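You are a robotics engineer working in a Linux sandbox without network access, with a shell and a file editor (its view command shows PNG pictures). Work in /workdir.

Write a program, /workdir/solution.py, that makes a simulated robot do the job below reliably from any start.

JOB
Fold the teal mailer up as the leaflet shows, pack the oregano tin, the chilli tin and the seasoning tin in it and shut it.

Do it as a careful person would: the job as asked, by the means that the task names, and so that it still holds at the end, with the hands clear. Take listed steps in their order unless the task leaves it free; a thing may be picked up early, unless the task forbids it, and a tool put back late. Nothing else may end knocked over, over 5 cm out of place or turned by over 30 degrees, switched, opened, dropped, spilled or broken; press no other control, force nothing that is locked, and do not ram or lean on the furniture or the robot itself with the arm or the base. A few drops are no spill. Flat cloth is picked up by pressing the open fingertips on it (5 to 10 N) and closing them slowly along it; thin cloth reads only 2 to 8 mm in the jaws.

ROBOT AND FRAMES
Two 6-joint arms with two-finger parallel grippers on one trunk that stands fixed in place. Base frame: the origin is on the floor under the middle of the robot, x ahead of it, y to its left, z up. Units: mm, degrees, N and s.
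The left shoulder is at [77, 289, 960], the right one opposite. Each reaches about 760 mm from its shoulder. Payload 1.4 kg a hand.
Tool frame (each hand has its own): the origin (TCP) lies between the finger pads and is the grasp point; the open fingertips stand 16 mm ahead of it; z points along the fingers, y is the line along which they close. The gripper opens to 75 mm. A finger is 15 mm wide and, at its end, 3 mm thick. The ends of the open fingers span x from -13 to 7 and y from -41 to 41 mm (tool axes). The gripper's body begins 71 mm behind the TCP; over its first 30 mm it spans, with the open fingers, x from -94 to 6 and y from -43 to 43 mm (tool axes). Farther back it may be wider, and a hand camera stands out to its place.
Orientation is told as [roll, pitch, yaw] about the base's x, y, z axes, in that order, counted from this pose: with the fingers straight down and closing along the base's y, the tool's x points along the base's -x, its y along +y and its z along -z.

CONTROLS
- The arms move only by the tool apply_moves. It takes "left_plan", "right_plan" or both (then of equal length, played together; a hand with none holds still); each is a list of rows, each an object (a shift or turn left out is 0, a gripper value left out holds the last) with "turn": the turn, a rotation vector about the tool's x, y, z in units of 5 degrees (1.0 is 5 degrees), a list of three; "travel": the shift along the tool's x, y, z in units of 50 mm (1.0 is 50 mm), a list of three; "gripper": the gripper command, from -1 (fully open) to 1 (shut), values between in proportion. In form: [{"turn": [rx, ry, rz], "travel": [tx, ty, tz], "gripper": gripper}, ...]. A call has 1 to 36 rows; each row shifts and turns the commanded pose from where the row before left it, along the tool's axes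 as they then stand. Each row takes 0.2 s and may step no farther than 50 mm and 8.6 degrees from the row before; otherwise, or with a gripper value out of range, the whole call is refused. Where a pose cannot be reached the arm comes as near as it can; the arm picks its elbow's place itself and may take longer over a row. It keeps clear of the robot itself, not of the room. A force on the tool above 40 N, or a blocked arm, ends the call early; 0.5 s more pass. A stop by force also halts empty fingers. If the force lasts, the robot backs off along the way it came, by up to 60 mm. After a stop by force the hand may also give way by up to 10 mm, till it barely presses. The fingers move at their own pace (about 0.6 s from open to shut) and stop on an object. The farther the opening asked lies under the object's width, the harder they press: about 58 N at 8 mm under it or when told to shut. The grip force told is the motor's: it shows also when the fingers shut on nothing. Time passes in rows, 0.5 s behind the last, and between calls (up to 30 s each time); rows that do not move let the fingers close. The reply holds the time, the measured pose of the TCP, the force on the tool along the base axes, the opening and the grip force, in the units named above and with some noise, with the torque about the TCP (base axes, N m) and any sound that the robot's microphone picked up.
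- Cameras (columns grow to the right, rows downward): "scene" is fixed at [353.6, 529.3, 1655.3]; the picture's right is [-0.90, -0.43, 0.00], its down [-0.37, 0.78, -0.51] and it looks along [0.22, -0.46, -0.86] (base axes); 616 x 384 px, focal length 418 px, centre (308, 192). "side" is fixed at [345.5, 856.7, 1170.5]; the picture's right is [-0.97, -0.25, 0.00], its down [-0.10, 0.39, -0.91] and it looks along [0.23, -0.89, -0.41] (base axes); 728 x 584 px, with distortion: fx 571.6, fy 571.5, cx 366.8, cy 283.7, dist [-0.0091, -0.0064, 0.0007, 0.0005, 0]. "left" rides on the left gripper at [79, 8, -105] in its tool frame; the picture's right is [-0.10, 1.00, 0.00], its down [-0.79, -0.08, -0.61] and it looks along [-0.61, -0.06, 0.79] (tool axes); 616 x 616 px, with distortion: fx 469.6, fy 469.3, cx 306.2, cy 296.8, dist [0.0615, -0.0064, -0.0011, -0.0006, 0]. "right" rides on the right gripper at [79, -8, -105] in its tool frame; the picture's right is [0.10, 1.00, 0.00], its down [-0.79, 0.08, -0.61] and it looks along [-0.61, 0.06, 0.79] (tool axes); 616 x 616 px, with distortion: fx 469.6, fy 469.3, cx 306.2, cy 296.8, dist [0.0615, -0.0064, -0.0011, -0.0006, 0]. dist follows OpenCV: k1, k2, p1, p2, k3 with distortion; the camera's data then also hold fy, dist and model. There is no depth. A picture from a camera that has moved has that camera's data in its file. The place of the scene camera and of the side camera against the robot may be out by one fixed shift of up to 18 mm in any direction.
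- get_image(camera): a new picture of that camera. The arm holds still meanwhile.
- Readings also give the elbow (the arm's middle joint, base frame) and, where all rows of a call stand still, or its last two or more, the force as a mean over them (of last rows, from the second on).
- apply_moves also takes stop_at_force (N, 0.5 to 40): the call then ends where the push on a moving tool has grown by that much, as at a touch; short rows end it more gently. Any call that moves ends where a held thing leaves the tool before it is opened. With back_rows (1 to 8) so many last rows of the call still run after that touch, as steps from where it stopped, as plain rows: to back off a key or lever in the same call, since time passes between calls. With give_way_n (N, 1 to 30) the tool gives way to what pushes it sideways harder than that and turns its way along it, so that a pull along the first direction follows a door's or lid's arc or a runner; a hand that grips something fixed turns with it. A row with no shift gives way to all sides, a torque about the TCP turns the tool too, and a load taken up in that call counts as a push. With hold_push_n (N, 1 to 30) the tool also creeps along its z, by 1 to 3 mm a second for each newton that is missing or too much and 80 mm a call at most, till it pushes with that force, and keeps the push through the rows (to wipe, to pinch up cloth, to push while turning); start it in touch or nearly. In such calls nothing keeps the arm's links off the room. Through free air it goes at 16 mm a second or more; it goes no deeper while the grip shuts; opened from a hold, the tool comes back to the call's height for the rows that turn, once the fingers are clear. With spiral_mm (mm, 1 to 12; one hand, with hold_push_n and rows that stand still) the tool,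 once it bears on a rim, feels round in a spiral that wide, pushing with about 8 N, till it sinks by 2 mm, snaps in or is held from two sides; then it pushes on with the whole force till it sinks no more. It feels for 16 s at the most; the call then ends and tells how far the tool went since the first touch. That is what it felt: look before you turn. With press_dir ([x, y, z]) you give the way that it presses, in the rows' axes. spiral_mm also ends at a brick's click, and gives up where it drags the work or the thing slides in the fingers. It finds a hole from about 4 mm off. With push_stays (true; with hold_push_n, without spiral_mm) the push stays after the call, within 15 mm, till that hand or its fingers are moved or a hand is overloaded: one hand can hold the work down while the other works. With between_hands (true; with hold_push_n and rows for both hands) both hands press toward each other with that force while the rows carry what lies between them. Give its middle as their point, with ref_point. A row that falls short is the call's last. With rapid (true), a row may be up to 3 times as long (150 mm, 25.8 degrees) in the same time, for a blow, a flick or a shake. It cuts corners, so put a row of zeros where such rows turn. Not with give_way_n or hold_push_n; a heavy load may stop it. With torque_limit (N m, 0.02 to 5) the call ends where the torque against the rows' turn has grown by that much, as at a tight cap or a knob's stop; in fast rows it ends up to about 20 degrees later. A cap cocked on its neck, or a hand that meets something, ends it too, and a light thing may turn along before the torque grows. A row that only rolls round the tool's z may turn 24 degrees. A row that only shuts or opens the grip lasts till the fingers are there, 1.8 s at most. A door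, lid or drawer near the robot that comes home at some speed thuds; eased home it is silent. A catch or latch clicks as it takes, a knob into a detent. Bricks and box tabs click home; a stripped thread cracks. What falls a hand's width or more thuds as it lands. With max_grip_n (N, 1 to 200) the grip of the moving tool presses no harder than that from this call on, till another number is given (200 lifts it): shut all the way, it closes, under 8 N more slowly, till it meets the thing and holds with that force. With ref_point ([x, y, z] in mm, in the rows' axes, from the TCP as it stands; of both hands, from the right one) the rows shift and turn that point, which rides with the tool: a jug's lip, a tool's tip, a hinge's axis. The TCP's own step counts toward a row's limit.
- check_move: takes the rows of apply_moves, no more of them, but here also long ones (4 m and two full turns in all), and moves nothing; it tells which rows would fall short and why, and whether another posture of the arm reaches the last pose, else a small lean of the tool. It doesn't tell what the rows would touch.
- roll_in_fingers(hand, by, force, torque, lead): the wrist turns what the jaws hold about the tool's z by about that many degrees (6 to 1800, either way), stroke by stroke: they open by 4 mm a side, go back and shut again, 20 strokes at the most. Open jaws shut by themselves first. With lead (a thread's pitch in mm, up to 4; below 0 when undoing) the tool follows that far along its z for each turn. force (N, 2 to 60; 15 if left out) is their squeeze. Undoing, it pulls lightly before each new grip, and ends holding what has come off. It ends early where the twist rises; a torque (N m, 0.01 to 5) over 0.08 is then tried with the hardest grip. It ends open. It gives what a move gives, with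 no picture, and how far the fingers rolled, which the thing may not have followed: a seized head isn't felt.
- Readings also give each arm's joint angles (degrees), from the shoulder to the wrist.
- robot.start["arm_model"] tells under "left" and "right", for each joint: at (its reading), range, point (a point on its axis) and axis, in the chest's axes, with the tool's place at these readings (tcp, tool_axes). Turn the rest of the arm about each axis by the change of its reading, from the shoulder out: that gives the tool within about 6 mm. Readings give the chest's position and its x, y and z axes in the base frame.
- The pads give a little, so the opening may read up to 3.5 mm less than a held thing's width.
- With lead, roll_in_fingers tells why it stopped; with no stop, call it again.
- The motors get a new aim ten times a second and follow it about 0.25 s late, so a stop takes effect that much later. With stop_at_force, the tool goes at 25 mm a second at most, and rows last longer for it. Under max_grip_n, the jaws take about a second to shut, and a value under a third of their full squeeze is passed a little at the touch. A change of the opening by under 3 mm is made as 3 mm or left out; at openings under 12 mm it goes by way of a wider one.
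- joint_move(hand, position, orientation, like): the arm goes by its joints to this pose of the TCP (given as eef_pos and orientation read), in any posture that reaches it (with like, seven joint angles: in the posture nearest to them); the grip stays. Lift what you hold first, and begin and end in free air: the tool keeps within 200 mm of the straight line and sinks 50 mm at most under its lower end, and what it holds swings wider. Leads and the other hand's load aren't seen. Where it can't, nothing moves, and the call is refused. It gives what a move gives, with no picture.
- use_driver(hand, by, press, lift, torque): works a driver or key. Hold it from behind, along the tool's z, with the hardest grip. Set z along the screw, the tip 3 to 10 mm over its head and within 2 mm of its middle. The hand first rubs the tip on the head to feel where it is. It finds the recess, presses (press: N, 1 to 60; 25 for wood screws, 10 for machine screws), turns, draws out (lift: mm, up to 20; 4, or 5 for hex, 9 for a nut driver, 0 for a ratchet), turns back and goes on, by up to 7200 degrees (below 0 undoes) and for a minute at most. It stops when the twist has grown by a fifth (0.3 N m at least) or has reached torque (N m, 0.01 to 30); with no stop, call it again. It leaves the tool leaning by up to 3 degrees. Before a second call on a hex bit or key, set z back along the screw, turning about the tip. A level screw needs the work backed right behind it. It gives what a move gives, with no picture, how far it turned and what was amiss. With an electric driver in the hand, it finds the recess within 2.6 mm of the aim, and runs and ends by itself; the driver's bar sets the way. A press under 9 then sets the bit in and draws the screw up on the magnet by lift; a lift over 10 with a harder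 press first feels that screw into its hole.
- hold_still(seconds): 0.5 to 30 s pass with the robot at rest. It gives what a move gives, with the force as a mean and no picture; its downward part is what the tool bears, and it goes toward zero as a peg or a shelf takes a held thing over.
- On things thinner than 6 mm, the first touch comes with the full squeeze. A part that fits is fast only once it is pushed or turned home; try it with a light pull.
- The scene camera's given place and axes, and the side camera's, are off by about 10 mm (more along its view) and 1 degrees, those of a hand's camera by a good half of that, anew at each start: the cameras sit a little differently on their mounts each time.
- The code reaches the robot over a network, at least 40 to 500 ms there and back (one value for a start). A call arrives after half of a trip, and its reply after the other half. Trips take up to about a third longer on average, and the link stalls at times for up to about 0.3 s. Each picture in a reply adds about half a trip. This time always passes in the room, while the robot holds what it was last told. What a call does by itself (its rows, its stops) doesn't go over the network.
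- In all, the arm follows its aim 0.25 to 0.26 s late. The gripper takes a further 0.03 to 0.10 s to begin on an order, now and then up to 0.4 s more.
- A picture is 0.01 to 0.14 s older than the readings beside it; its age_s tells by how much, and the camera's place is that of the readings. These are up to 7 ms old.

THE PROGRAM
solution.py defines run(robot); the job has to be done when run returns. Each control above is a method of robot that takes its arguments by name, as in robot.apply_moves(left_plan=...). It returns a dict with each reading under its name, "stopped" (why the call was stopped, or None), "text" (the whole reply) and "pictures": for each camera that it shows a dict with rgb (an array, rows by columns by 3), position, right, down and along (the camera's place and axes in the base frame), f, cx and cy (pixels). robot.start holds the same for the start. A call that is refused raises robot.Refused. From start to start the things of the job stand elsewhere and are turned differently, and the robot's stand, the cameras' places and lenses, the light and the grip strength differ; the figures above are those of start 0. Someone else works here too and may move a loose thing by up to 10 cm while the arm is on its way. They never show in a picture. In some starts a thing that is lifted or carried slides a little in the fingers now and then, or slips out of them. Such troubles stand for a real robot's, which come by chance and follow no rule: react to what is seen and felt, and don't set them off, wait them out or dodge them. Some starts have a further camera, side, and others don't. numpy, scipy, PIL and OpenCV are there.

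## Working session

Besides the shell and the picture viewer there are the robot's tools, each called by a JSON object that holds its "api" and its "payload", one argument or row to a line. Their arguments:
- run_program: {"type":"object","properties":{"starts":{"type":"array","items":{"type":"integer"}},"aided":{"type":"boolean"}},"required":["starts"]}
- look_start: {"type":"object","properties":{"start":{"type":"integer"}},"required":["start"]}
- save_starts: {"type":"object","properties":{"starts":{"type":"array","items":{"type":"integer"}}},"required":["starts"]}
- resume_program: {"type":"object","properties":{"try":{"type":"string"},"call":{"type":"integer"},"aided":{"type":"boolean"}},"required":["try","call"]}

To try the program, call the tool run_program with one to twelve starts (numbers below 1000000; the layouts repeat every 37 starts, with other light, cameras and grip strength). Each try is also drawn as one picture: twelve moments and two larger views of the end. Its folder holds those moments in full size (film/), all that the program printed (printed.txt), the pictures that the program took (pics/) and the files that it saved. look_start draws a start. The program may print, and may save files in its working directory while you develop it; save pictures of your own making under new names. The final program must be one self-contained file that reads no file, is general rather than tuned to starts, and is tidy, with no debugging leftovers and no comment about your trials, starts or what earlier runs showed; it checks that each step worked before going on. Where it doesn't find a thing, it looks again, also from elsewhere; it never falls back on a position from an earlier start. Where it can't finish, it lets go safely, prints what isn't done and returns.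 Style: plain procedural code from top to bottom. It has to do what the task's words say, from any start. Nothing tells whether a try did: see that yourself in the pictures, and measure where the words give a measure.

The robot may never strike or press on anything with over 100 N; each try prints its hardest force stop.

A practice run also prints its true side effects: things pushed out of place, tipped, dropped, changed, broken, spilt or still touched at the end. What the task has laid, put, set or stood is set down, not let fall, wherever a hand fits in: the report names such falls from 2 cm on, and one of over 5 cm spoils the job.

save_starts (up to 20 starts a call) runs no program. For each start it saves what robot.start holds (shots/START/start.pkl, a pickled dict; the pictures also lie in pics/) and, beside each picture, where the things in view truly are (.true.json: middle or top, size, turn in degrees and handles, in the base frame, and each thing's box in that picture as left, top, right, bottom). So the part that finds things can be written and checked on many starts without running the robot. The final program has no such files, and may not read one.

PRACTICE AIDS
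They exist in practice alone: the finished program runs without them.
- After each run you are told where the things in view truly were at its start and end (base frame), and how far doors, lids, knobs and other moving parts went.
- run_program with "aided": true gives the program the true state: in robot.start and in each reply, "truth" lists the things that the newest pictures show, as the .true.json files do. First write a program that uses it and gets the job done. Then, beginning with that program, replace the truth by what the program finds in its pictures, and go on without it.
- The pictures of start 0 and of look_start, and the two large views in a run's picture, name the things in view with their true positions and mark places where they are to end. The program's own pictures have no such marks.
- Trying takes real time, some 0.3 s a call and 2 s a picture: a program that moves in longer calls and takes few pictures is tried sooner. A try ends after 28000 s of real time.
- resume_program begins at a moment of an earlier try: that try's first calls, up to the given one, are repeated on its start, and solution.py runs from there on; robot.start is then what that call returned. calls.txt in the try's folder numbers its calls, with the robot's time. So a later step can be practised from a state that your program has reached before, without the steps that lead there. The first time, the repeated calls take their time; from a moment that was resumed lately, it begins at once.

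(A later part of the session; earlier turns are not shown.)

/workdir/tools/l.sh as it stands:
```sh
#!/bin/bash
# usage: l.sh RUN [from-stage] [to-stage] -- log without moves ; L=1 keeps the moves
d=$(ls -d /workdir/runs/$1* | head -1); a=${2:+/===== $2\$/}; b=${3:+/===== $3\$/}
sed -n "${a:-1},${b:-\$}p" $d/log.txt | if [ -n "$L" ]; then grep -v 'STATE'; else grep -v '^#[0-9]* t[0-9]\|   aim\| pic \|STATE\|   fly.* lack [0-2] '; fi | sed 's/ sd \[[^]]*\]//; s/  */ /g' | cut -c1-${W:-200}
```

```bash
cd /workdir; L=1 W=230 tools/l.sh 066_start1 front | sed -E 's/hand out of reach, approached as far as the arm can.*//' | grep -v "^ aim\|^ fly" | awk '{n=substr($1,2)+0} n>=153 && (n<169 || n>186) && n<212' 
```

```text
#153 t383 L[-36. 10.2 88.8] F[-5. -0. -2.] w0.0 g46 | M[387 70 741] y-24 t0 back=71 beL=-10 beR=-11 lid=-18 
#154 t389 R[ 100.5 -469.1 178.8] F[1. 1. 0.] w0.0 g43 | M[387 70 741] y-24 t0 back=71 beL=-10 beR=-11 lid=-18 
#155 t392 L[-64.3 -17.8 195.4] F[-7. 3. -4.] w0.0 g45 | M[387 70 741] y-24 t0 back=71 beL=-10 beR~-11 lid=-18 
#157 t397 L[-26.5 26.7 207.4] F[2. 0. 1.] w0.0 g46 | M[387 70 741] y-24 t0 back=71 beL=-10 beR=-11 lid=-18 
#158 look 279/356 m456 [ 1.8 2. -0.6] front=-2(1.0) back=69(0.5) lid=-15(1.1) front ear L=-6(4.9) front ear R=1(0.9) | M[387 70 741] y-24 t0 back=71 beL=-10 beR=-11 lid=-18
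#159 t405 R[ -23.6 -164.3 37.3] F[ 5. -1. 1.] w0.0 g44 | M[387 70 741] y-24 t0 back=71 beL=-10 beR~-11 lid=-18 right 
#160 t408 L[-34.8 130.2 244.9] F[1. 1. 0.] w0.0 g45 | M[387 70 741] y-24 t0 back~71 beL~-10 beR~-11 lid=-18 
#161 t410 L[-34.4 129.4 198.9] F[0. 0. 2.] w0.0 g45 | M[387 70 741] y-24 t0 back=71 beL=-10 beR~-11 lid=-18 
#162 t414 L[-34. 220.4 134.5] F[ 2. -0. 2.] w0.0 g45 | M[389 75 764] y-24 t20 back=71 beL=-10 beR~-11 lid=-18 
#163 look 25/45 m168 [-1.5 1.4 0.6] front=-2(3.0) back=62(3.0) lid=-16(2.7) tuck=-2(3.0) front ear R=1(3.0) back ear R=-35(3.0) outer R=0(3.0) top R=0(3.0) inner R=0(3.0) wing R=1(1.9) front ear L=-6(3.0) back ear L=-35(3.0) outer
#164 t418 L[-32.9 233.4 117.4] F[ 1. -1. 4.] w0.0 g45 | M[390 78 770] y-24 t26 back=71 beL=-9 beR~-11 lid=-18 
#165 look 51/70 m232 [-1.4 1.3 0.6] floor=27(0.4) back=71(2.2) lid=-15(2.7) | M[390 78 770] y-24 t26 back=71 beL=-9 beR~-11 lid=-18
#166 t421 R[ -24.6 -162.2 30.7] F[ 3. -1. 2.] w0.0 g43 | M[390 78 770] y-24 t26 back=71 beL=-9 beR~-11 lid=-18 right 
#167 t425 L[-34.6 130.1 243.7] F[-1. 1. -2.] w0.0 g45 | M[388 71 741] y-24 t0 back~71 beL~-9 beR~-11 lid=-18 
#168 t428 L[-34.4 11.3 64.5] F[-8. 0. 0.] w0.0 g45 | M[388 71 741] y-24 t0 back=71 beL=-10 beR=-10 lid=-18 
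#187 t468 L[-34.2 12. 0.9] F[ 1. 2. 19.] w0.0 g45 R[ -35.6 -165.7 30.7] F[ 3. 3. -5.] w0.0 g44 | M[388 71 741] y-24 t0 back=71 beL=-10 beR=-10 lid=-18 
#188 t470 L[-36.1 10.6 89.3] F[ 1. 0. -2.] w0.0 g45 | M[388 71 741] y-24 t0 back=71 beL=-10 beR=-10 lid=-18 
#189 t477 R[ 97.4 -465.9 184.2] F[ 1. -0. 0.] w0.0 g43 | M[388 71 741] y-24 t0 back=71 beL=-10 beR=-10 lid=-18 
#190 t480 L[-65.8 -18.9 195.6] F[-3. 2. -4.] w0.0 g46 | M[388 71 741] y-24 t0 back=71 beL=-10 beR~-10 lid=-18 
#192 t484 L[-27.2 26.9 208.7] F[7. 0. 2.] w0.0 g46 | M[388 71 741] y-24 t0 back=71 beL=-10 beR=-10 lid=-18 
#193 look 282/365 m462 [ 1.7 -0.1 -0.6] front=-1(1.0) back=69(0.5) lid=-15(1.2) front ear L=-6(4.9) front ear R=0(0.9) | M[388 71 741] y-24 t0 back=71 beL=-10 beR=-10 lid=-18
#194 t493 R[ -25.7 -162.2 32.7] F[ 5. 0. -2.] w0.0 g43 | M[388 71 741] y-24 t0 back=71 beL=-10 beR~-10 lid=-18 right 
#195 t496 L[-36.4 131.1 246.5] F[ 6. -0. 2.] w0.0 g46 | M[388 71 741] y-24 t0 back~71 beL~-10 beR~-10 lid=-18 
#196 t497 L[-34.5 129.4 200. ] F[-2. 2. 2.] w0.0 g46 | M[388 71 741] y-24 t0 back=71 beL=-10 beR~-10 lid=-18 
#197 t501 L[-34.9 220.5 135.7] F[ 1. -2. 2.] w0.0 g46 | M[389 75 763] y-24 t20 back=71 beL=-10 beR~-10 lid=-18 
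#198 look 28/47 m163 [49.2 64.9 3.9] floor=20(2.6) back=69(3.0) lid=-14(2.7) | M[389 75 763] y-24 t20 back=71 beL=-10 beR~-10 lid=-18
#199 t506 R[ -34.1 -127.5 4.5] F[ 1. 1. -0.] w0.0 g0 | M[393 83 765] y-22 t22 back=72 beL~-10 beR~-10 lid=-18 stopped in row 7 (right hand): the force on the tool passed its limit at 40 N (the readings are from after the stop); th
#200 t511 L[-35.3 129.5 248.9] F[-1. 1. -4.] w0.0 g46 | M[393 83 764] y-22 t21 back=72 beL~-10 beR=-8 lid=-18 
#201 t514 L[-34.8 11.3 67.4] F[-10. 1. 0.] w0.0 g45 | M[393 83 764] y-22 t21 back=72 beL=-9 beR=-8 lid=-18 
#202 t516 L[-32.4 13.1 1.5] F[ 0. 1. 18.] w0.0 g46 | M[407 115 795] y-22 t64 back=73 lid=-13 
#203 t518 L[-32.6 12.7 1.7] F[-1. -0. 16.] w0.0 g45 R[-23.5 -95.7 26.9] F[2. 1. 1.] w0.0 g0 | M[407 115 795] y-22 t65 back=73 lid=-12 
#204 t519 L[-32.6 12.5 1.7] F[ 0. 2. 18.] w0.0 g46 R[-24.7 -92.8 34.9] F[ 3. 1. -5.] w0.0 g0 | M[407 115 795] y-22 t65 back=73 lid=-12 
#205 t520 L[-32.5 12.5 1.6] F[-0. 1. 18.] w0.0 g46 R[-29.2 -91.3 38.9] F[ 1. 1. -2.] w0.0 g0 | M[407 115 795] y-22 t65 back=73 lid=-12 
#206 t521 L[-32.5 12.5 1.7] F[-1. 1. 18.] w0.0 g46 R[-31.1 -85.6 41. ] F[-1. -2. -2.] w0.0 g0 | M[407 115 795] y-22 t65 back=73 lid=-12 
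#207 t522 L[-32.5 12.5 1.7] F[-1. 1. 17.] w0.0 g46 R[-31.5 -79.5 43.7] F[-1. -2. -0.] w0.0 g0 | M[407 115 795] y-22 t65 back=73 lid=-12 
#208 t524 L[-32.5 12.5 1.7] F[-1. 1. 16.] w0.0 g45 R[-28.9 -69.9 48.7] F[ 2. 1. -2.] w0.0 g0 | M[407 115 795] y-22 t65 back=73 lid=-12 
#209 t525 L[-32.5 12.4 1.7] F[-1. 1. 16.] w0.0 g45 R[-27.8 -62.9 52. ] F[-5. -6. 2.] w0.0 g0 | M[407 115 795] y-22 t65 back=73 lid=-12 
#210 t526 L[-32.5 12.4 1.7] F[-1. 1. 18.] w0.0 g46 R[-28.7 -54.9 49. ] F[0. 0. 3.] w0.0 g0 | M[407 115 795] y-22 t65 back=73 lid=-12 
#211 t527 L[-32.6 12.5 1.8] F[-0. 1. 17.] w0.0 g45 R[-29.6 -47.4 45. ] F[-1. -1. 0.] w0.0 g0 | M[407 115 795] y-22 t65 back=73 lid=-12 
```

```bash
cd /workdir; wc -l src/*.py
```

```text
   172 src/a_base.py
   316 src/b_vision.py
   419 src/c_motion.py
   256 src/d_place.py
   194 src/e_fold.py
   315 src/f_sides.py
   153 src/g_tins.py
   205 src/h_lid.py
    80 src/i_job.py
   120 src/x_debug.py
  2230 total
```

```bash
cd /workdir; cat src/d_place.py
```

```text
# ---------------------------------------------------------------- moving the mailer about

CELL = 5.
GRID = A(500, 80), 600
CELLS = GRID[0] + np.dstack(np.meshgrid(*[np.arange(-GRID[1], GRID[1] + 1, CELL)] * 2))


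def room_at(points, low=True):
    """How far points are, seen from above, from anything on the table or, where they are not low, from anything tall."""
    index = np.int32(np.clip(np.round((points[..., :2] - GRID[0] + GRID[1]) / CELL), 0, len(CELLS) - 1))
    return S['room'][np.where(low, 0, 1), index[..., 1], index[..., 0]]


def set_room(taken, tall):
    depth = lambda layer: cv2.distanceTransform(np.uint8(layer), cv2.DIST_L2, 5) * CELL
    S['room'] = np.array([depth(~layer) - depth(layer) for layer in (taken, tall)])


def map_room(views):
    """Maps the table's near edge and what stands on the table: all that has not the colour of the table round the blank."""
    outline = cKDTree(placed(S['place'], np.concatenate(list(FACES.values())))).query(CELLS)[0]
    bare = seen = 0
    for own in views.values():
        tints, clear = [], []
        for pic, eye, axes, _ in own:
            rgb = cv2.GaussianBlur(np.float32(pic['rgb']), (0, 0), 1.5) + 1
            laid = lambda layer: top_view(pic, eye, axes, layer, *GRID, CELL, TABLE)
            tints.append(laid(np.log(rgb[..., ::2] / rgb[..., 1:2])))
            clear.append((laid(1 - pic['robot']) > .99) & (np.linalg.norm(CELLS - eye[:2], axis=-1) < 2.2 * (eye[2] - TABLE)))
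        tints, clear = np.array(tints), np.array(clear)
        table = np.median(tints[clear & (outline > 15) & (outline < 60) & (CELLS[..., 0] > S['place'][0])], 0)
        bare = bare + (clear & (np.linalg.norm(tints - table, axis=-1) < .55 * np.linalg.norm(table))).sum(0)
        seen = seen + clear.sum(0)
    free = bare > .4 * seen
    x, known = CELLS[0, :, 0], (seen > 0) & (outline > 15) & (abs(CELLS[..., 1] - 150) < 400)
    S['edge'] = x[(x < S['place'][0]) & ((free & known).sum(0) < .5 * known.sum(0) + 2)].max()
    taken = cv2.morphologyEx(np.uint8(~free & (outline > 15) & (x > S['edge'] + 15)), cv2.MORPH_OPEN, np.ones((4, 4), np.uint8)) > 0
    tall = taken & (x > S['place'][0] + 120)
    taken |= x < 100
    for spot in S['tins'].values():
        tall &= np.linalg.norm(CELLS - spot, axis=-1) > 100
    set_room(taken, tall)


def placed(places, points):
    """Where points of the mailer's frame lie on the table for each of many places."""
    c, s = cos(places[..., 2:]), sin(places[..., 2:])
    return np.stack([places[..., :1] + c * points[..., 0] - s * points[..., 1], places[..., 1:2] + s * points[..., 0] + c * points[..., 1]], -1)


def card_points(angles, every=3):
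    """The corners of all panels and points along their rims, in the mailer's frame."""
    return np.concatenate([np.r_[PANELS[name][3], EDGES[name][0][::every, :2]] @ R.T[:2] + t for name, (R, t) in panel_poses(angles).items()])


def room_for(places, points):
    """How much room the mailer has at each of many places, to other things and to the table's edge."""
    return np.minimum(room_at(placed(places, points), points[:, 2] < 35).min(-1), places[..., 0] - S['edge'] - 60)


def reach(hand, places, plan):
    """The least room to its limits that a hand has along waypoints, for each of many places of the mailer."""
    c, s, zero = cos(places[:, 2]), sin(places[:, 2]), np.zeros(len(places))
    F = np.stack([c, -s, zero, s, c, zero, zero, zero, zero + 1], -1).reshape(-1, 3, 3)
    least = np.inf
    for w in plan:
        p, R = np.c_[places[:, :2], zero + TABLE] + F @ (w['point'] - w['axes'] @ w['at']), F @ w['axes']
        points = p[:, None] + np.r_[HAND_POINTS, [w['at']]] @ np.swapaxes(R, 1, 2)
        room = room_at(points, points[..., 2] < TABLE + 35).min(-1)
        least = np.minimum(least, np.minimum(margin(hand, p, R), room))
    return least


PLACES = np.stack(np.meshgrid(np.arange(260, 581, 15.), np.arange(0, 381, 15.), np.arange(-130, 25, 7.)), -1).reshape(-1, 3)


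def fitness(places, plans):
    """The least room that the mailer and the hands with these waypoints have, for each of many places."""
    return np.min([room_for(places, card_points(S['angles'], 5))] + [reach(hand, places, plan) for hand, plan in plans.items()], 0)


def apart(places, goal):
    return np.hypot(*(places[..., :2] - goal[:2]).T).T + 2.2 * abs(wrap(places[..., 2] - goal[2]))


def pushes():
    """Pushes on the flat blank's rim: the point, its outward normal, and the blank's places on the way, in its own frame."""
    points, normals, cut = (np.concatenate([EDGES[name][k][1::3] for name in PANELS]) for k in range(3))
    outlines = [np.float32(panel[3]) for panel in PANELS.values()]
    outside = lambda p: -max(cv2.pointPolygonTest(outline, tuple(p), True) for outline in outlines)
    centre, radius = A(0, 48), 160.
    found = []
    for point, normal in zip(points[cut, :2], normals[cut, :2]):
        if outside(point + 24 * normal) > 22 and all(abs(outside(point + 8 * normal + s * normal[::-1] * (1, -1)) - 8) < 1.5 for s in (-14, 14)):
            for slant in (-25, 0, 25):
                force, arm = -Rz(slant)[:2, :2] @ normal, point - centre
                spin = (arm[0] * force[1] - arm[1] * force[0]) / radius ** 2 + 1e-7
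                speed = np.linalg.norm(force + spin * A(-arm[1], arm[0]))
                pivot = centre + A(-force[1], force[0]) / spin
                yaws = np.degrees(spin / speed) * np.arange(0, 201, 20.)
                found.append((point, normal, np.array([[*(pivot - Rz(yaw)[:2, :2] @ pivot), yaw] for yaw in yaws])))
    return map(np.array, zip(*found))


def pushing_pose(hand, places, point, normal, side, off=4., height=0.):
    """The TCP poses with the shut fingers' flat side at a point of the rim, leaning along the rim where the reach needs it."""
    level = lambda xy: np.concatenate([xy, 0 * xy[..., :1]], -1)
    tip = level(placed(places, (point + off * normal)[..., None, :])[..., 0, :]) + (TABLE + height) * Z
    out = level(placed(places * (0, 0, 1), normal[..., None, :])[..., 0, :])
    along, arm = np.cross(Z, out), level((tip - shoulder(hand))[..., :2])
    far = np.clip((np.linalg.norm(arm, axis=-1, keepdims=True) - 420) / 250, 0, .35)
    R = tool_axes(-Z - .12 * out + far * along * (along * unit(arm)).sum(-1, keepdims=True), side * along)
    return tip - R @ TIP, R


def best_push(goal, hands=HANDS):
    """The first of up to three pushes that bring the flat blank nearest to a place."""
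    points, normals, ways = pushes()
    rim = card_points({}, 4)
    least = min(8, room_for(S['place'], rim))
    beam, best = [(S['place'], None, 0.)], (apart(S['place'], goal), None)
    for depth in range(3):
        ends = []
        for place, first, spent in beam:
            places = np.dstack([placed(place, ways[..., :2].reshape(-1, 2)).reshape(*ways.shape[:2], 2), place[2] + ways[..., 2]])
            fine = room_for(places, rim) >= least
            for hand, side in ((h, s) for h in hands for s in (1, -1)):
                p, R = pushing_pose(hand, places, points[:, None], normals[:, None], side, 10.)
                able = fine & (room_at(p) > 25) & (p[..., 0] > S['edge'] + 8) & (margin(hand, p, R) > 6)
                costs = np.where(np.minimum.accumulate(able, 1), apart(places, goal), np.inf)
                costs = costs[:, 1:] + spent + 12 + .6 * np.arange(len(ways[0]) - 1)
                for k in np.argsort(costs, None)[:100]:
                    i, j = np.unravel_index(k, costs.shape)
                    ends.append((costs[i, j], places[i, j + 1], first or (hand, points[i], normals[i], side, places[i, :j + 2]), spent + 12 + .6 * j))
        beam = []
        for cost, place, first, spent in sorted(ends, key=lambda end: end[0]):
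            if cost < best[0]:
                best = cost, first
            if np.isfinite(cost) and len(beam) < 14 and all(apart(place, other[0]) > 45 for other in beam):
                beam.append((place, first, spent))
    return best[1]


def push(hand, point, normal, side, way):
    """Pushes the flat blank by its rim with the shut fingertips, which slide lightly on the table."""
    def pose(place, off, height, press=0., drag=0.):
        force = -press * Z - drag * Rz(place[2]) @ A(*normal, 0)
        return (*bearing(hand, *pushing_pose(hand, place, point, normal, side, off, height), force), SHUT)

    fly(hand, *pose(way[0], 12, 50)[:2], SHUT)
    move({hand: [pose(way[0], 12, 8), (*pose(way[0], 12, 0, 2), 3)] + [(*pose(place, 3, 0, 2, 2), 2) for place in way]
          + [(*pose(way[-1], 12, 3), 3), pose(way[-1], 18, 60)]})
    S['place'] = way[-1]


def find_blank():
    """Finds the flat blank in all cameras, and then more exactly from above."""
    _, x, y, yaw = match_blank([snap(camera) for camera in ('scene', 'left', 'right')], (420, 120), 300, np.arange(-180, 180, 5), 8.)
    S['place'] = A(x, y, yaw)
    beyond = CELLS[..., 0] > placed(S['place'], card_points({}))[:, 0].max() - 15
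    set_room(beyond, beyond)
    park('right', SHUT)
    fly('left', A(min(x, 400) - 20, y, TABLE + 200), tool_axes(lean(X, 5), -X), SHUT)
    view = (*snap('left')[:3], (12., 3.))
    _, x, y, yaw = match_blank([view], S['place'][:2], 100, yaw + np.arange(-16, 17, 2), 4.)
    fit = fit_mailer([view], A(x, y, yaw), {})
    S['place'] = fit['place']
    LOG('blank', S['place'], fit['good'], fit['seen'], truth_line())
    return fit['good'] > max(60, .6 * fit['seen'])


def see_blank(hand='left'):
    inspect(hand, A(0, 50, 0), Rz(-S['place'][2]) @ A(.25, 0, -1), slack=ASTRAY, distance=400.)


def level_out(hands):
    """Turns and shifts the picture of the room so that these arms' feet are, on the whole, where they ought to be."""
    yaw = np.mean([S['error'][hand][23] for hand in hands])
    feet = {hand: Rz(-yaw) @ (shoulder(hand) + S['error'][hand][18:21]) - shoulder(hand) for hand in hands}
    shift = np.mean(list(feet.values()), 0) * (1, 1, 0)
    for hand in hands:
        S['error'][hand][18:24] = *(feet[hand] - shift), *turn_of(Rz(-yaw) @ turn(S['error'][hand][21:24]))
    S['place'] = A(*(Rz(-yaw) @ mailer_frame()[0] - shift)[:2], S['place'][2] - yaw)
    return True


def look_round(hand, spots):
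    """Looks at these spots of the table; gives those views, after the ones that the arm was calibrated with."""
    for spot in spots:
        survey(hand, A(*spot, TABLE), A((spot[0] - 280) / 600, 0, -1), 400.)
        S['pictures'][hand].append(snap(hand)[0])
    return [hand_view(hand, pic) for pic in S['pictures'].pop(hand)]


def draw_blank_nearer():
    """Pushes the blank toward the right arm with the left hand."""
    map_room({'left': look_round('left', ((560, 450), (580, 130), (400, -100)))})
    see_blank()
    places = PLACES[room_for(PLACES, card_points({}, 5)) > 10]
    stroke = len(places) and best_push(places[np.argmin(apart(places, A(390, 150, S['place'][2])))], ['left'])
    LOG('nearer', stroke and stroke[4][-1])
    if stroke:
        push(*stroke)


def get_bearings():
    """Calibrates both arms on the blank, anew if it was moved meanwhile, and maps the table and the tins."""
    for attempt in range(6):
        S['error'] = {hand: ERROR_MEAN.copy() for hand in HANDS}
        if find_blank() and calibrate('left') and level_out(['left']):
            if len(viewpoints('right')) < 70 - 25 * attempt:
                draw_blank_nearer()
            elif park('left') and calibrate('right') and level_out(HANDS):
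                park('right')
                place = S['place']
                see_blank()
                if apart(S['place'], place) < 7:
                    break
        park('left')
    else:
        raise GiveUp('the blank is not found')
    views = {}
    for hand, spots in (('left', ((580, 130), (560, 450), (300, 450))), ('right', ((300, -150), (450, -280), (600, -130)))):
        views[hand] = look_round(hand, spots)
        park(hand)
    for name in TINS:
        spot, score = max((match_tin(view, name, A(500, -180), 300) for view in views['right'][-3:]), key=lambda match: match[1])
        LOG(name, spot, '%.2f' % score, DBG['T'].get(name, {}).get('centre'))
        if score > .24:
            S['tins'][name] = spot
    map_room(views)
    DRAW(views)


def lay_out():
    """Pushes the flat blank to a place where the hands can raise its back and front walls."""
    plans = wall_plans()
    scores = fitness(PLACES, plans)
    goal = PLACES[np.argmax(np.minimum(scores, 24) - .015 * apart(PLACES, S['place']))]
    LOG('goal', goal, 'best %.1f' % scores.max(), 'edge', S['edge'])
    for attempt in range(18):
        see_blank()
        LOG('at', S['place'], '%.1f' % fitness(S['place'][None], plans)[0])
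        if fitness(S['place'][None], plans)[0] > min(10, scores.max() - 4) - attempt / 3:
            return
        stroke = best_push(goal)
        if stroke is None:
            return
        LOG('push', stroke[0], stroke[1], stroke[2], stroke[3], stroke[4][-1], len(stroke[4]))
        if stroke[0] == 'right':
            park('left')
        push(*stroke)
        if stroke[0] == 'right':
            park('right')
```

```bash
cd /workdir; cat src/e_fold.py
```

```text
# ---------------------------------------------------------------- folding

def on(name, angles, x, y, off=0.):
    """Where a point of a panel is, 'off' above its outer face, when the creases have these angles."""
    R, t = panel_poses({**S['angles'], **angles})[name]
    return R @ A(x, y, off - CARD / 2) + t


def inward(name, angles):
    """The direction in which a panel's inner face looks."""
    return panel_poses({**S['angles'], **angles})[name][0][:, 2]


def bending(goal, count):
    """Even steps from the creases' present angles to those of a goal."""
    return [{crease: S['angles'].get(crease, 0.) * (1 - share) + angle * share for crease, angle in goal.items()}
            for share in np.linspace(0, 1, count + 1)]


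def sprung(goal):
    """Guesses of where creases have come to rest that were to be bent to a goal."""
    return [{}] + [{crease: keep * (angle - 12 * np.sign(angle)) for crease, angle in goal.items()} for keep in (.2, .4, .55, .7)]


def chain(back, lid, tuck):
    return {'back': back, 'lid': lid, 'tuck': tuck}


def prising_path(goal, force):
    """The way of an open finger that lifts the tuck flap by its edge: from under it or, where it lies flat, by friction."""
    edge = on('tuck', {}, -35, 292)
    depth = 0 if edge[2] < 4 else min(edge[2] - 1, 16)
    start, down, force = (edge, -1.5 * Z * (edge[2] < 12), 2.5) if depth else (edge * (1, 1, 0), -5 * Z, force)

    def step(point, rows, push=(0, 0, 0), tilt=0.):
        axes = Rx(-45 if depth else -min(10 + tilt, 50)) @ tool_axes(lean(X, 28), -X)
        return step_to(point - depth * (Y + Z), axes, opening(32), rows, push, fingertip(axes, 32, Y) + 5 * X)

    path = [step(start + (0, depth + 11, z), rows, push) for z, rows, push in ((45, 1, 0 * Z), (8, 1, 0 * Z), (0, 4, down))] + [step(start, 8, down - force * Y)]
    stages = bending(goal, 8)
    for angles in stages + ([sprung(goal)[3]] if depth else stages[6:1:-2]):
        point, tilt = on('tuck', angles, -35, 292) + start - edge, sum(angles.values())
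        path.append(step(point, 2, Rx(tilt) @ (0, -force, tilt / 30), tilt))
    return path + [step(point, 4, tilt=tilt), step(point + (2 * depth + 25) * Y, 3, tilt=tilt)]


def prise():
    """Lifts the lid with its tuck flap off the table, until it stays so high that a hand can go under it."""
    goal = chain(19, 18, 5)
    for attempt in range(8):
        w = prising_path(goal, 0)[0]
        hover('left', w['point'], w['axes'], w['grip'], w['at'])
        look('left', chain(6., 6., 4.), sprung(goal) + [chain(0, 0, 0)], (6., 2.))
        gap = on('tuck', {}, -35, 292)[2]
        LOG('prise', attempt, 'gap %.1f' % gap, truth_line())
        if gap > 30:
            return
        goal = chain(19, 18, 5) if gap < 4 else chain(30 + attempt, 27 + attempt, 4)
        braced('left', prising_path(goal, 8 + attempt % 3))
    raise GiveUp('the lid does not lift off the table')


def lever_lid(x=-40, slew=35):
    """Goes under the raised tuck flap and swings the lid up on a taut path, which bends the back wall more than the lid."""
    axes = lambda angle: Rz(slew) @ tool_axes(lean(-Y, angle), -X)
    edge, goal = on('tuck', {}, x, 292), chain(80, 36, 3)
    ahead = Rz(slew) @ -Y
    depth = min(edge[2] - 9, 42)
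    tip = edge + depth * (ahead - Z) - 3 * Z
    behind = tip - (depth + 25) * ahead
    hover('left', behind + 50 * Z, axes(42))
    plan = [step_to(behind, axes(50)), step_to(tip, axes(50), rows=3)]
    for share, angles in zip(np.linspace(0, 1, 8), bending(goal, 7)):
        normal, along = inward('tuck', angles), unit(on('tuck', angles, x, 292) - on('tuck', angles, x, 240))
        slope = atan(along[2], along[1])
        point = on('tuck', angles, tip[0], 292 - 1.3 * depth, -3) if slope > 50 else on('tuck', angles, x, 292) + tip - edge
        plan.append(step_to(point, axes(np.interp(slope, (30, 80), (50, 35))), rows=3, force=(1 + share) * (normal + .6 * along)))
    back = [step_to(w['point'] - 8 * unit(w['force']), w['axes'], rows=2) for w in plan[:3:-1]]
    return plan + back, goal


def swing(hand, path, most, shift=0 * Z):
    """Pushes a flap through waypoints, correcting force and aim by how the fingertip keeps up; gives the aim's last shift."""
    extra = 0.
    for w in path:
        expected, normal = np.linalg.norm(w['force']), unit(w['force'])
        force = np.clip(expected + extra, 0, most)
        braced(hand, [{**w, 'point': w['point'] + shift, 'force': force * normal}])
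        miss = w['point'] + given(w['point']) - tip_now(hand, w['at'], force * normal)[0]
        extra = force - expected + np.clip(.18 * miss @ normal, -.9, .9)
        shift = np.clip(shift + np.clip(.5 * (miss - miss @ normal * normal), -2.5, 2.5), -9, 9)
        LOG('   aim', w['point'], 'f %.1f lag %.1f' % (force, miss @ normal), miss)
    return shift


def wall_path(name, x, angles, load=1.):
    """The way of a fingertip on the outer face of the front or back wall."""
    sign, reach = (1, 110) if name == 'back' else (-1, 106)
    return [step_to(np.maximum(on(name, {name: angle}, x, sign * reach, -2), (-999, -999, 4)),
                    tool_axes(lean(-sign * Y, np.interp(angle, (50, 80, 110, 135, 155), (52, 42, 50, 50, 33))), -X), rows=2,
                    force=load * (2.3 + angle / 21 + .4 * max(angle - 132, 0)) * inward(name, {name: angle})) for angle in angles]


def overfold(hand, name, x, start, end=155, most=24):
    """Folds the front or back wall far over and holds it there, so that it springs back to upright."""
    if name == 'back' or start > 25:
        braced(hand, wall_path(name, x, [start - 20], 0))
    swing(hand, wall_path(name, x, np.r_[np.arange(start, 128, 11), np.linspace(133, end, 6)]), most)
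    call('hold_still', seconds=12)
    way = wall_path(name, x, np.linspace(end, 70, 6), 0)
    braced(hand, way + [step_to(way[-1]['point'] * (1, 2.1, .8), way[-1]['axes'])])


def tip_back(hand):
    """Tips the mailer onto its back edge by pressing on the standing lid, until the other hand sees its front in the air."""
    axes, start = TIPPING, dict(S['angles'])
    point = lambda swung: on('tuck', {**start, 'floor': swung}, -35, 268, 5)
    hover(hand, point(-10) + 50 * Z, axes)
    sweep({hand: [step_to(point(-10), axes)]})
    swung, more = 0, 21
    for _ in range(3):
        sweep({hand: [step_to(point(angle), axes, rows=2) for angle in np.arange(swung, swung + more + 1, 3)]})
        swung += more
        if S['angles'].get('floor', 0) > 3:
            break
        guesses = [{'floor': tilt, 'back': start['back'] - swung + tilt} for tilt in np.arange(0, swung, 4.)]
        look(OTHER[hand], {'floor': 3., 'back': 5., 'lid': 3.}, guesses)
        more = 6
        if S['angles'].get('floor', 0) > 7:
            break
    return [step_to(point(angle), axes, rows=2) for angle in np.arange(swung, -11, -5)] + [step_to(point(-10) + 50 * Z, axes)]


TIPPING = tool_axes(lean(A(1, .2, 0), 25), -X)
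HOLD_RIGHT, HOLD_LEFT = step_to((-30, -22, 2), tool_axes(lean(A(.45, .9, 0), 37), -X)), step_to((-35, 10, 2), tool_axes(lean(-Y, 8), -X))
BEHIND = step_to((-70, 205, 16), Rz(25) @ tool_axes(lean(-Y, 55), -X))
BEFORE = [step_to((-30, y, z), tool_axes(lean(Y, 50), -X), rows=rows) for y, z, rows in ((-165, 30, 1), (-150, 5, 1), (-108, 5, 3))]


def wall_plans():
    """The farthest waypoints of both hands in raising the back and the front wall."""
    left = prising_path(chain(30, 27, 4), 0)[::4]
    left += [step_to(point, Rz(35) @ tool_axes(lean(-Y, rake), -X)) for point, rake in (((-52, 325, 3), 50), ((-25, 230, 110), 45), ((-25, 10, 190), 35))]
    left += [step_to((-35, y, z), TIPPING) for y, z in ((100, 250), (205, 150))]
    return {'left': left + [HOLD_LEFT, BEHIND] + wall_path('back', -45, (35, 90, 150)),
            'right': [HOLD_RIGHT] + BEFORE + wall_path('front', -30, (20, 90, 150))}


def raise_back_wall():
    """Lifts the lid off the table, then goes behind the back wall and folds it up."""
    free = chain(6., 8., 4.)
    park('left')
    hold('right', HOLD_RIGHT)
    for attempt in range(6):
        if S['angles'].get('back', 0) > 74:
            return let_go(30)
        if S['angles'].get('back', 0) < 24:
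            prise()
            plan, goal = lever_lid()
            braced('left', plan)
            S['angles'].update(sprung(goal)[3])
            inspect('left', A(0, 130, 60), A(.6, -.1, -.8), free, sprung(goal) + [dict.fromkeys(goal, 3)])
            continue
        hover('left', BEHIND['point'], BEHIND['axes'])
        start = dict(S['angles'])
        overfold('left', 'back', -45, start['back'], 152.5 + attempt)
        S['angles'].update({'back': 82, 'lid': -10, 'back ear L': -10, 'back ear R': -10})
        inspect('left', A(0, 70, 80), A(.6, .25, -.75), {**free, 'back ear L': 5., 'back ear R': 5.},
                [{'back': back, 'lid': lid} for back in (65, 82) for lid in (-25, -5, 15)] + [start, {'back': 90, 'lid': -20, 'back ear L': -35, 'back ear R': -35}])
    raise GiveUp('the back wall does not stand')


def raise_front_wall():
    """Tips the mailer back, puts a finger under the front wall and folds it up."""
    for attempt in range(5):
        start = S['angles'].get('front', 0)
        if start > 70:
            return
        hover('right', BEFORE[0]['point'], BEFORE[0]['axes'])
        if start < 25:
            way_back = tip_back('left')
            sweep({'right': BEFORE[1:]})
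            sweep({'left': way_back})
            S['angles']['floor'] = 0
        hold('left', HOLD_LEFT)
        overfold('right', 'front', -30, max(start, 20), 153.5 + attempt)
        let_go()
        park('right')
        S['angles'].update({'front': 82, 'front ear L': -6, 'front ear R': -6})
        inspect('left', A(0, 0, 40), A(.35, .1, -.9), {'front': 6., 'back': 4., 'lid': 4., 'front ear L': 5., 'front ear R': 5.},
                [{'front': angle} for angle in (0, 25, 50, 70, 85)] + [{'front': 90, 'front ear L': -32, 'front ear R': -32}], (8., 3.))
    raise GiveUp('the front wall does not stand')
```

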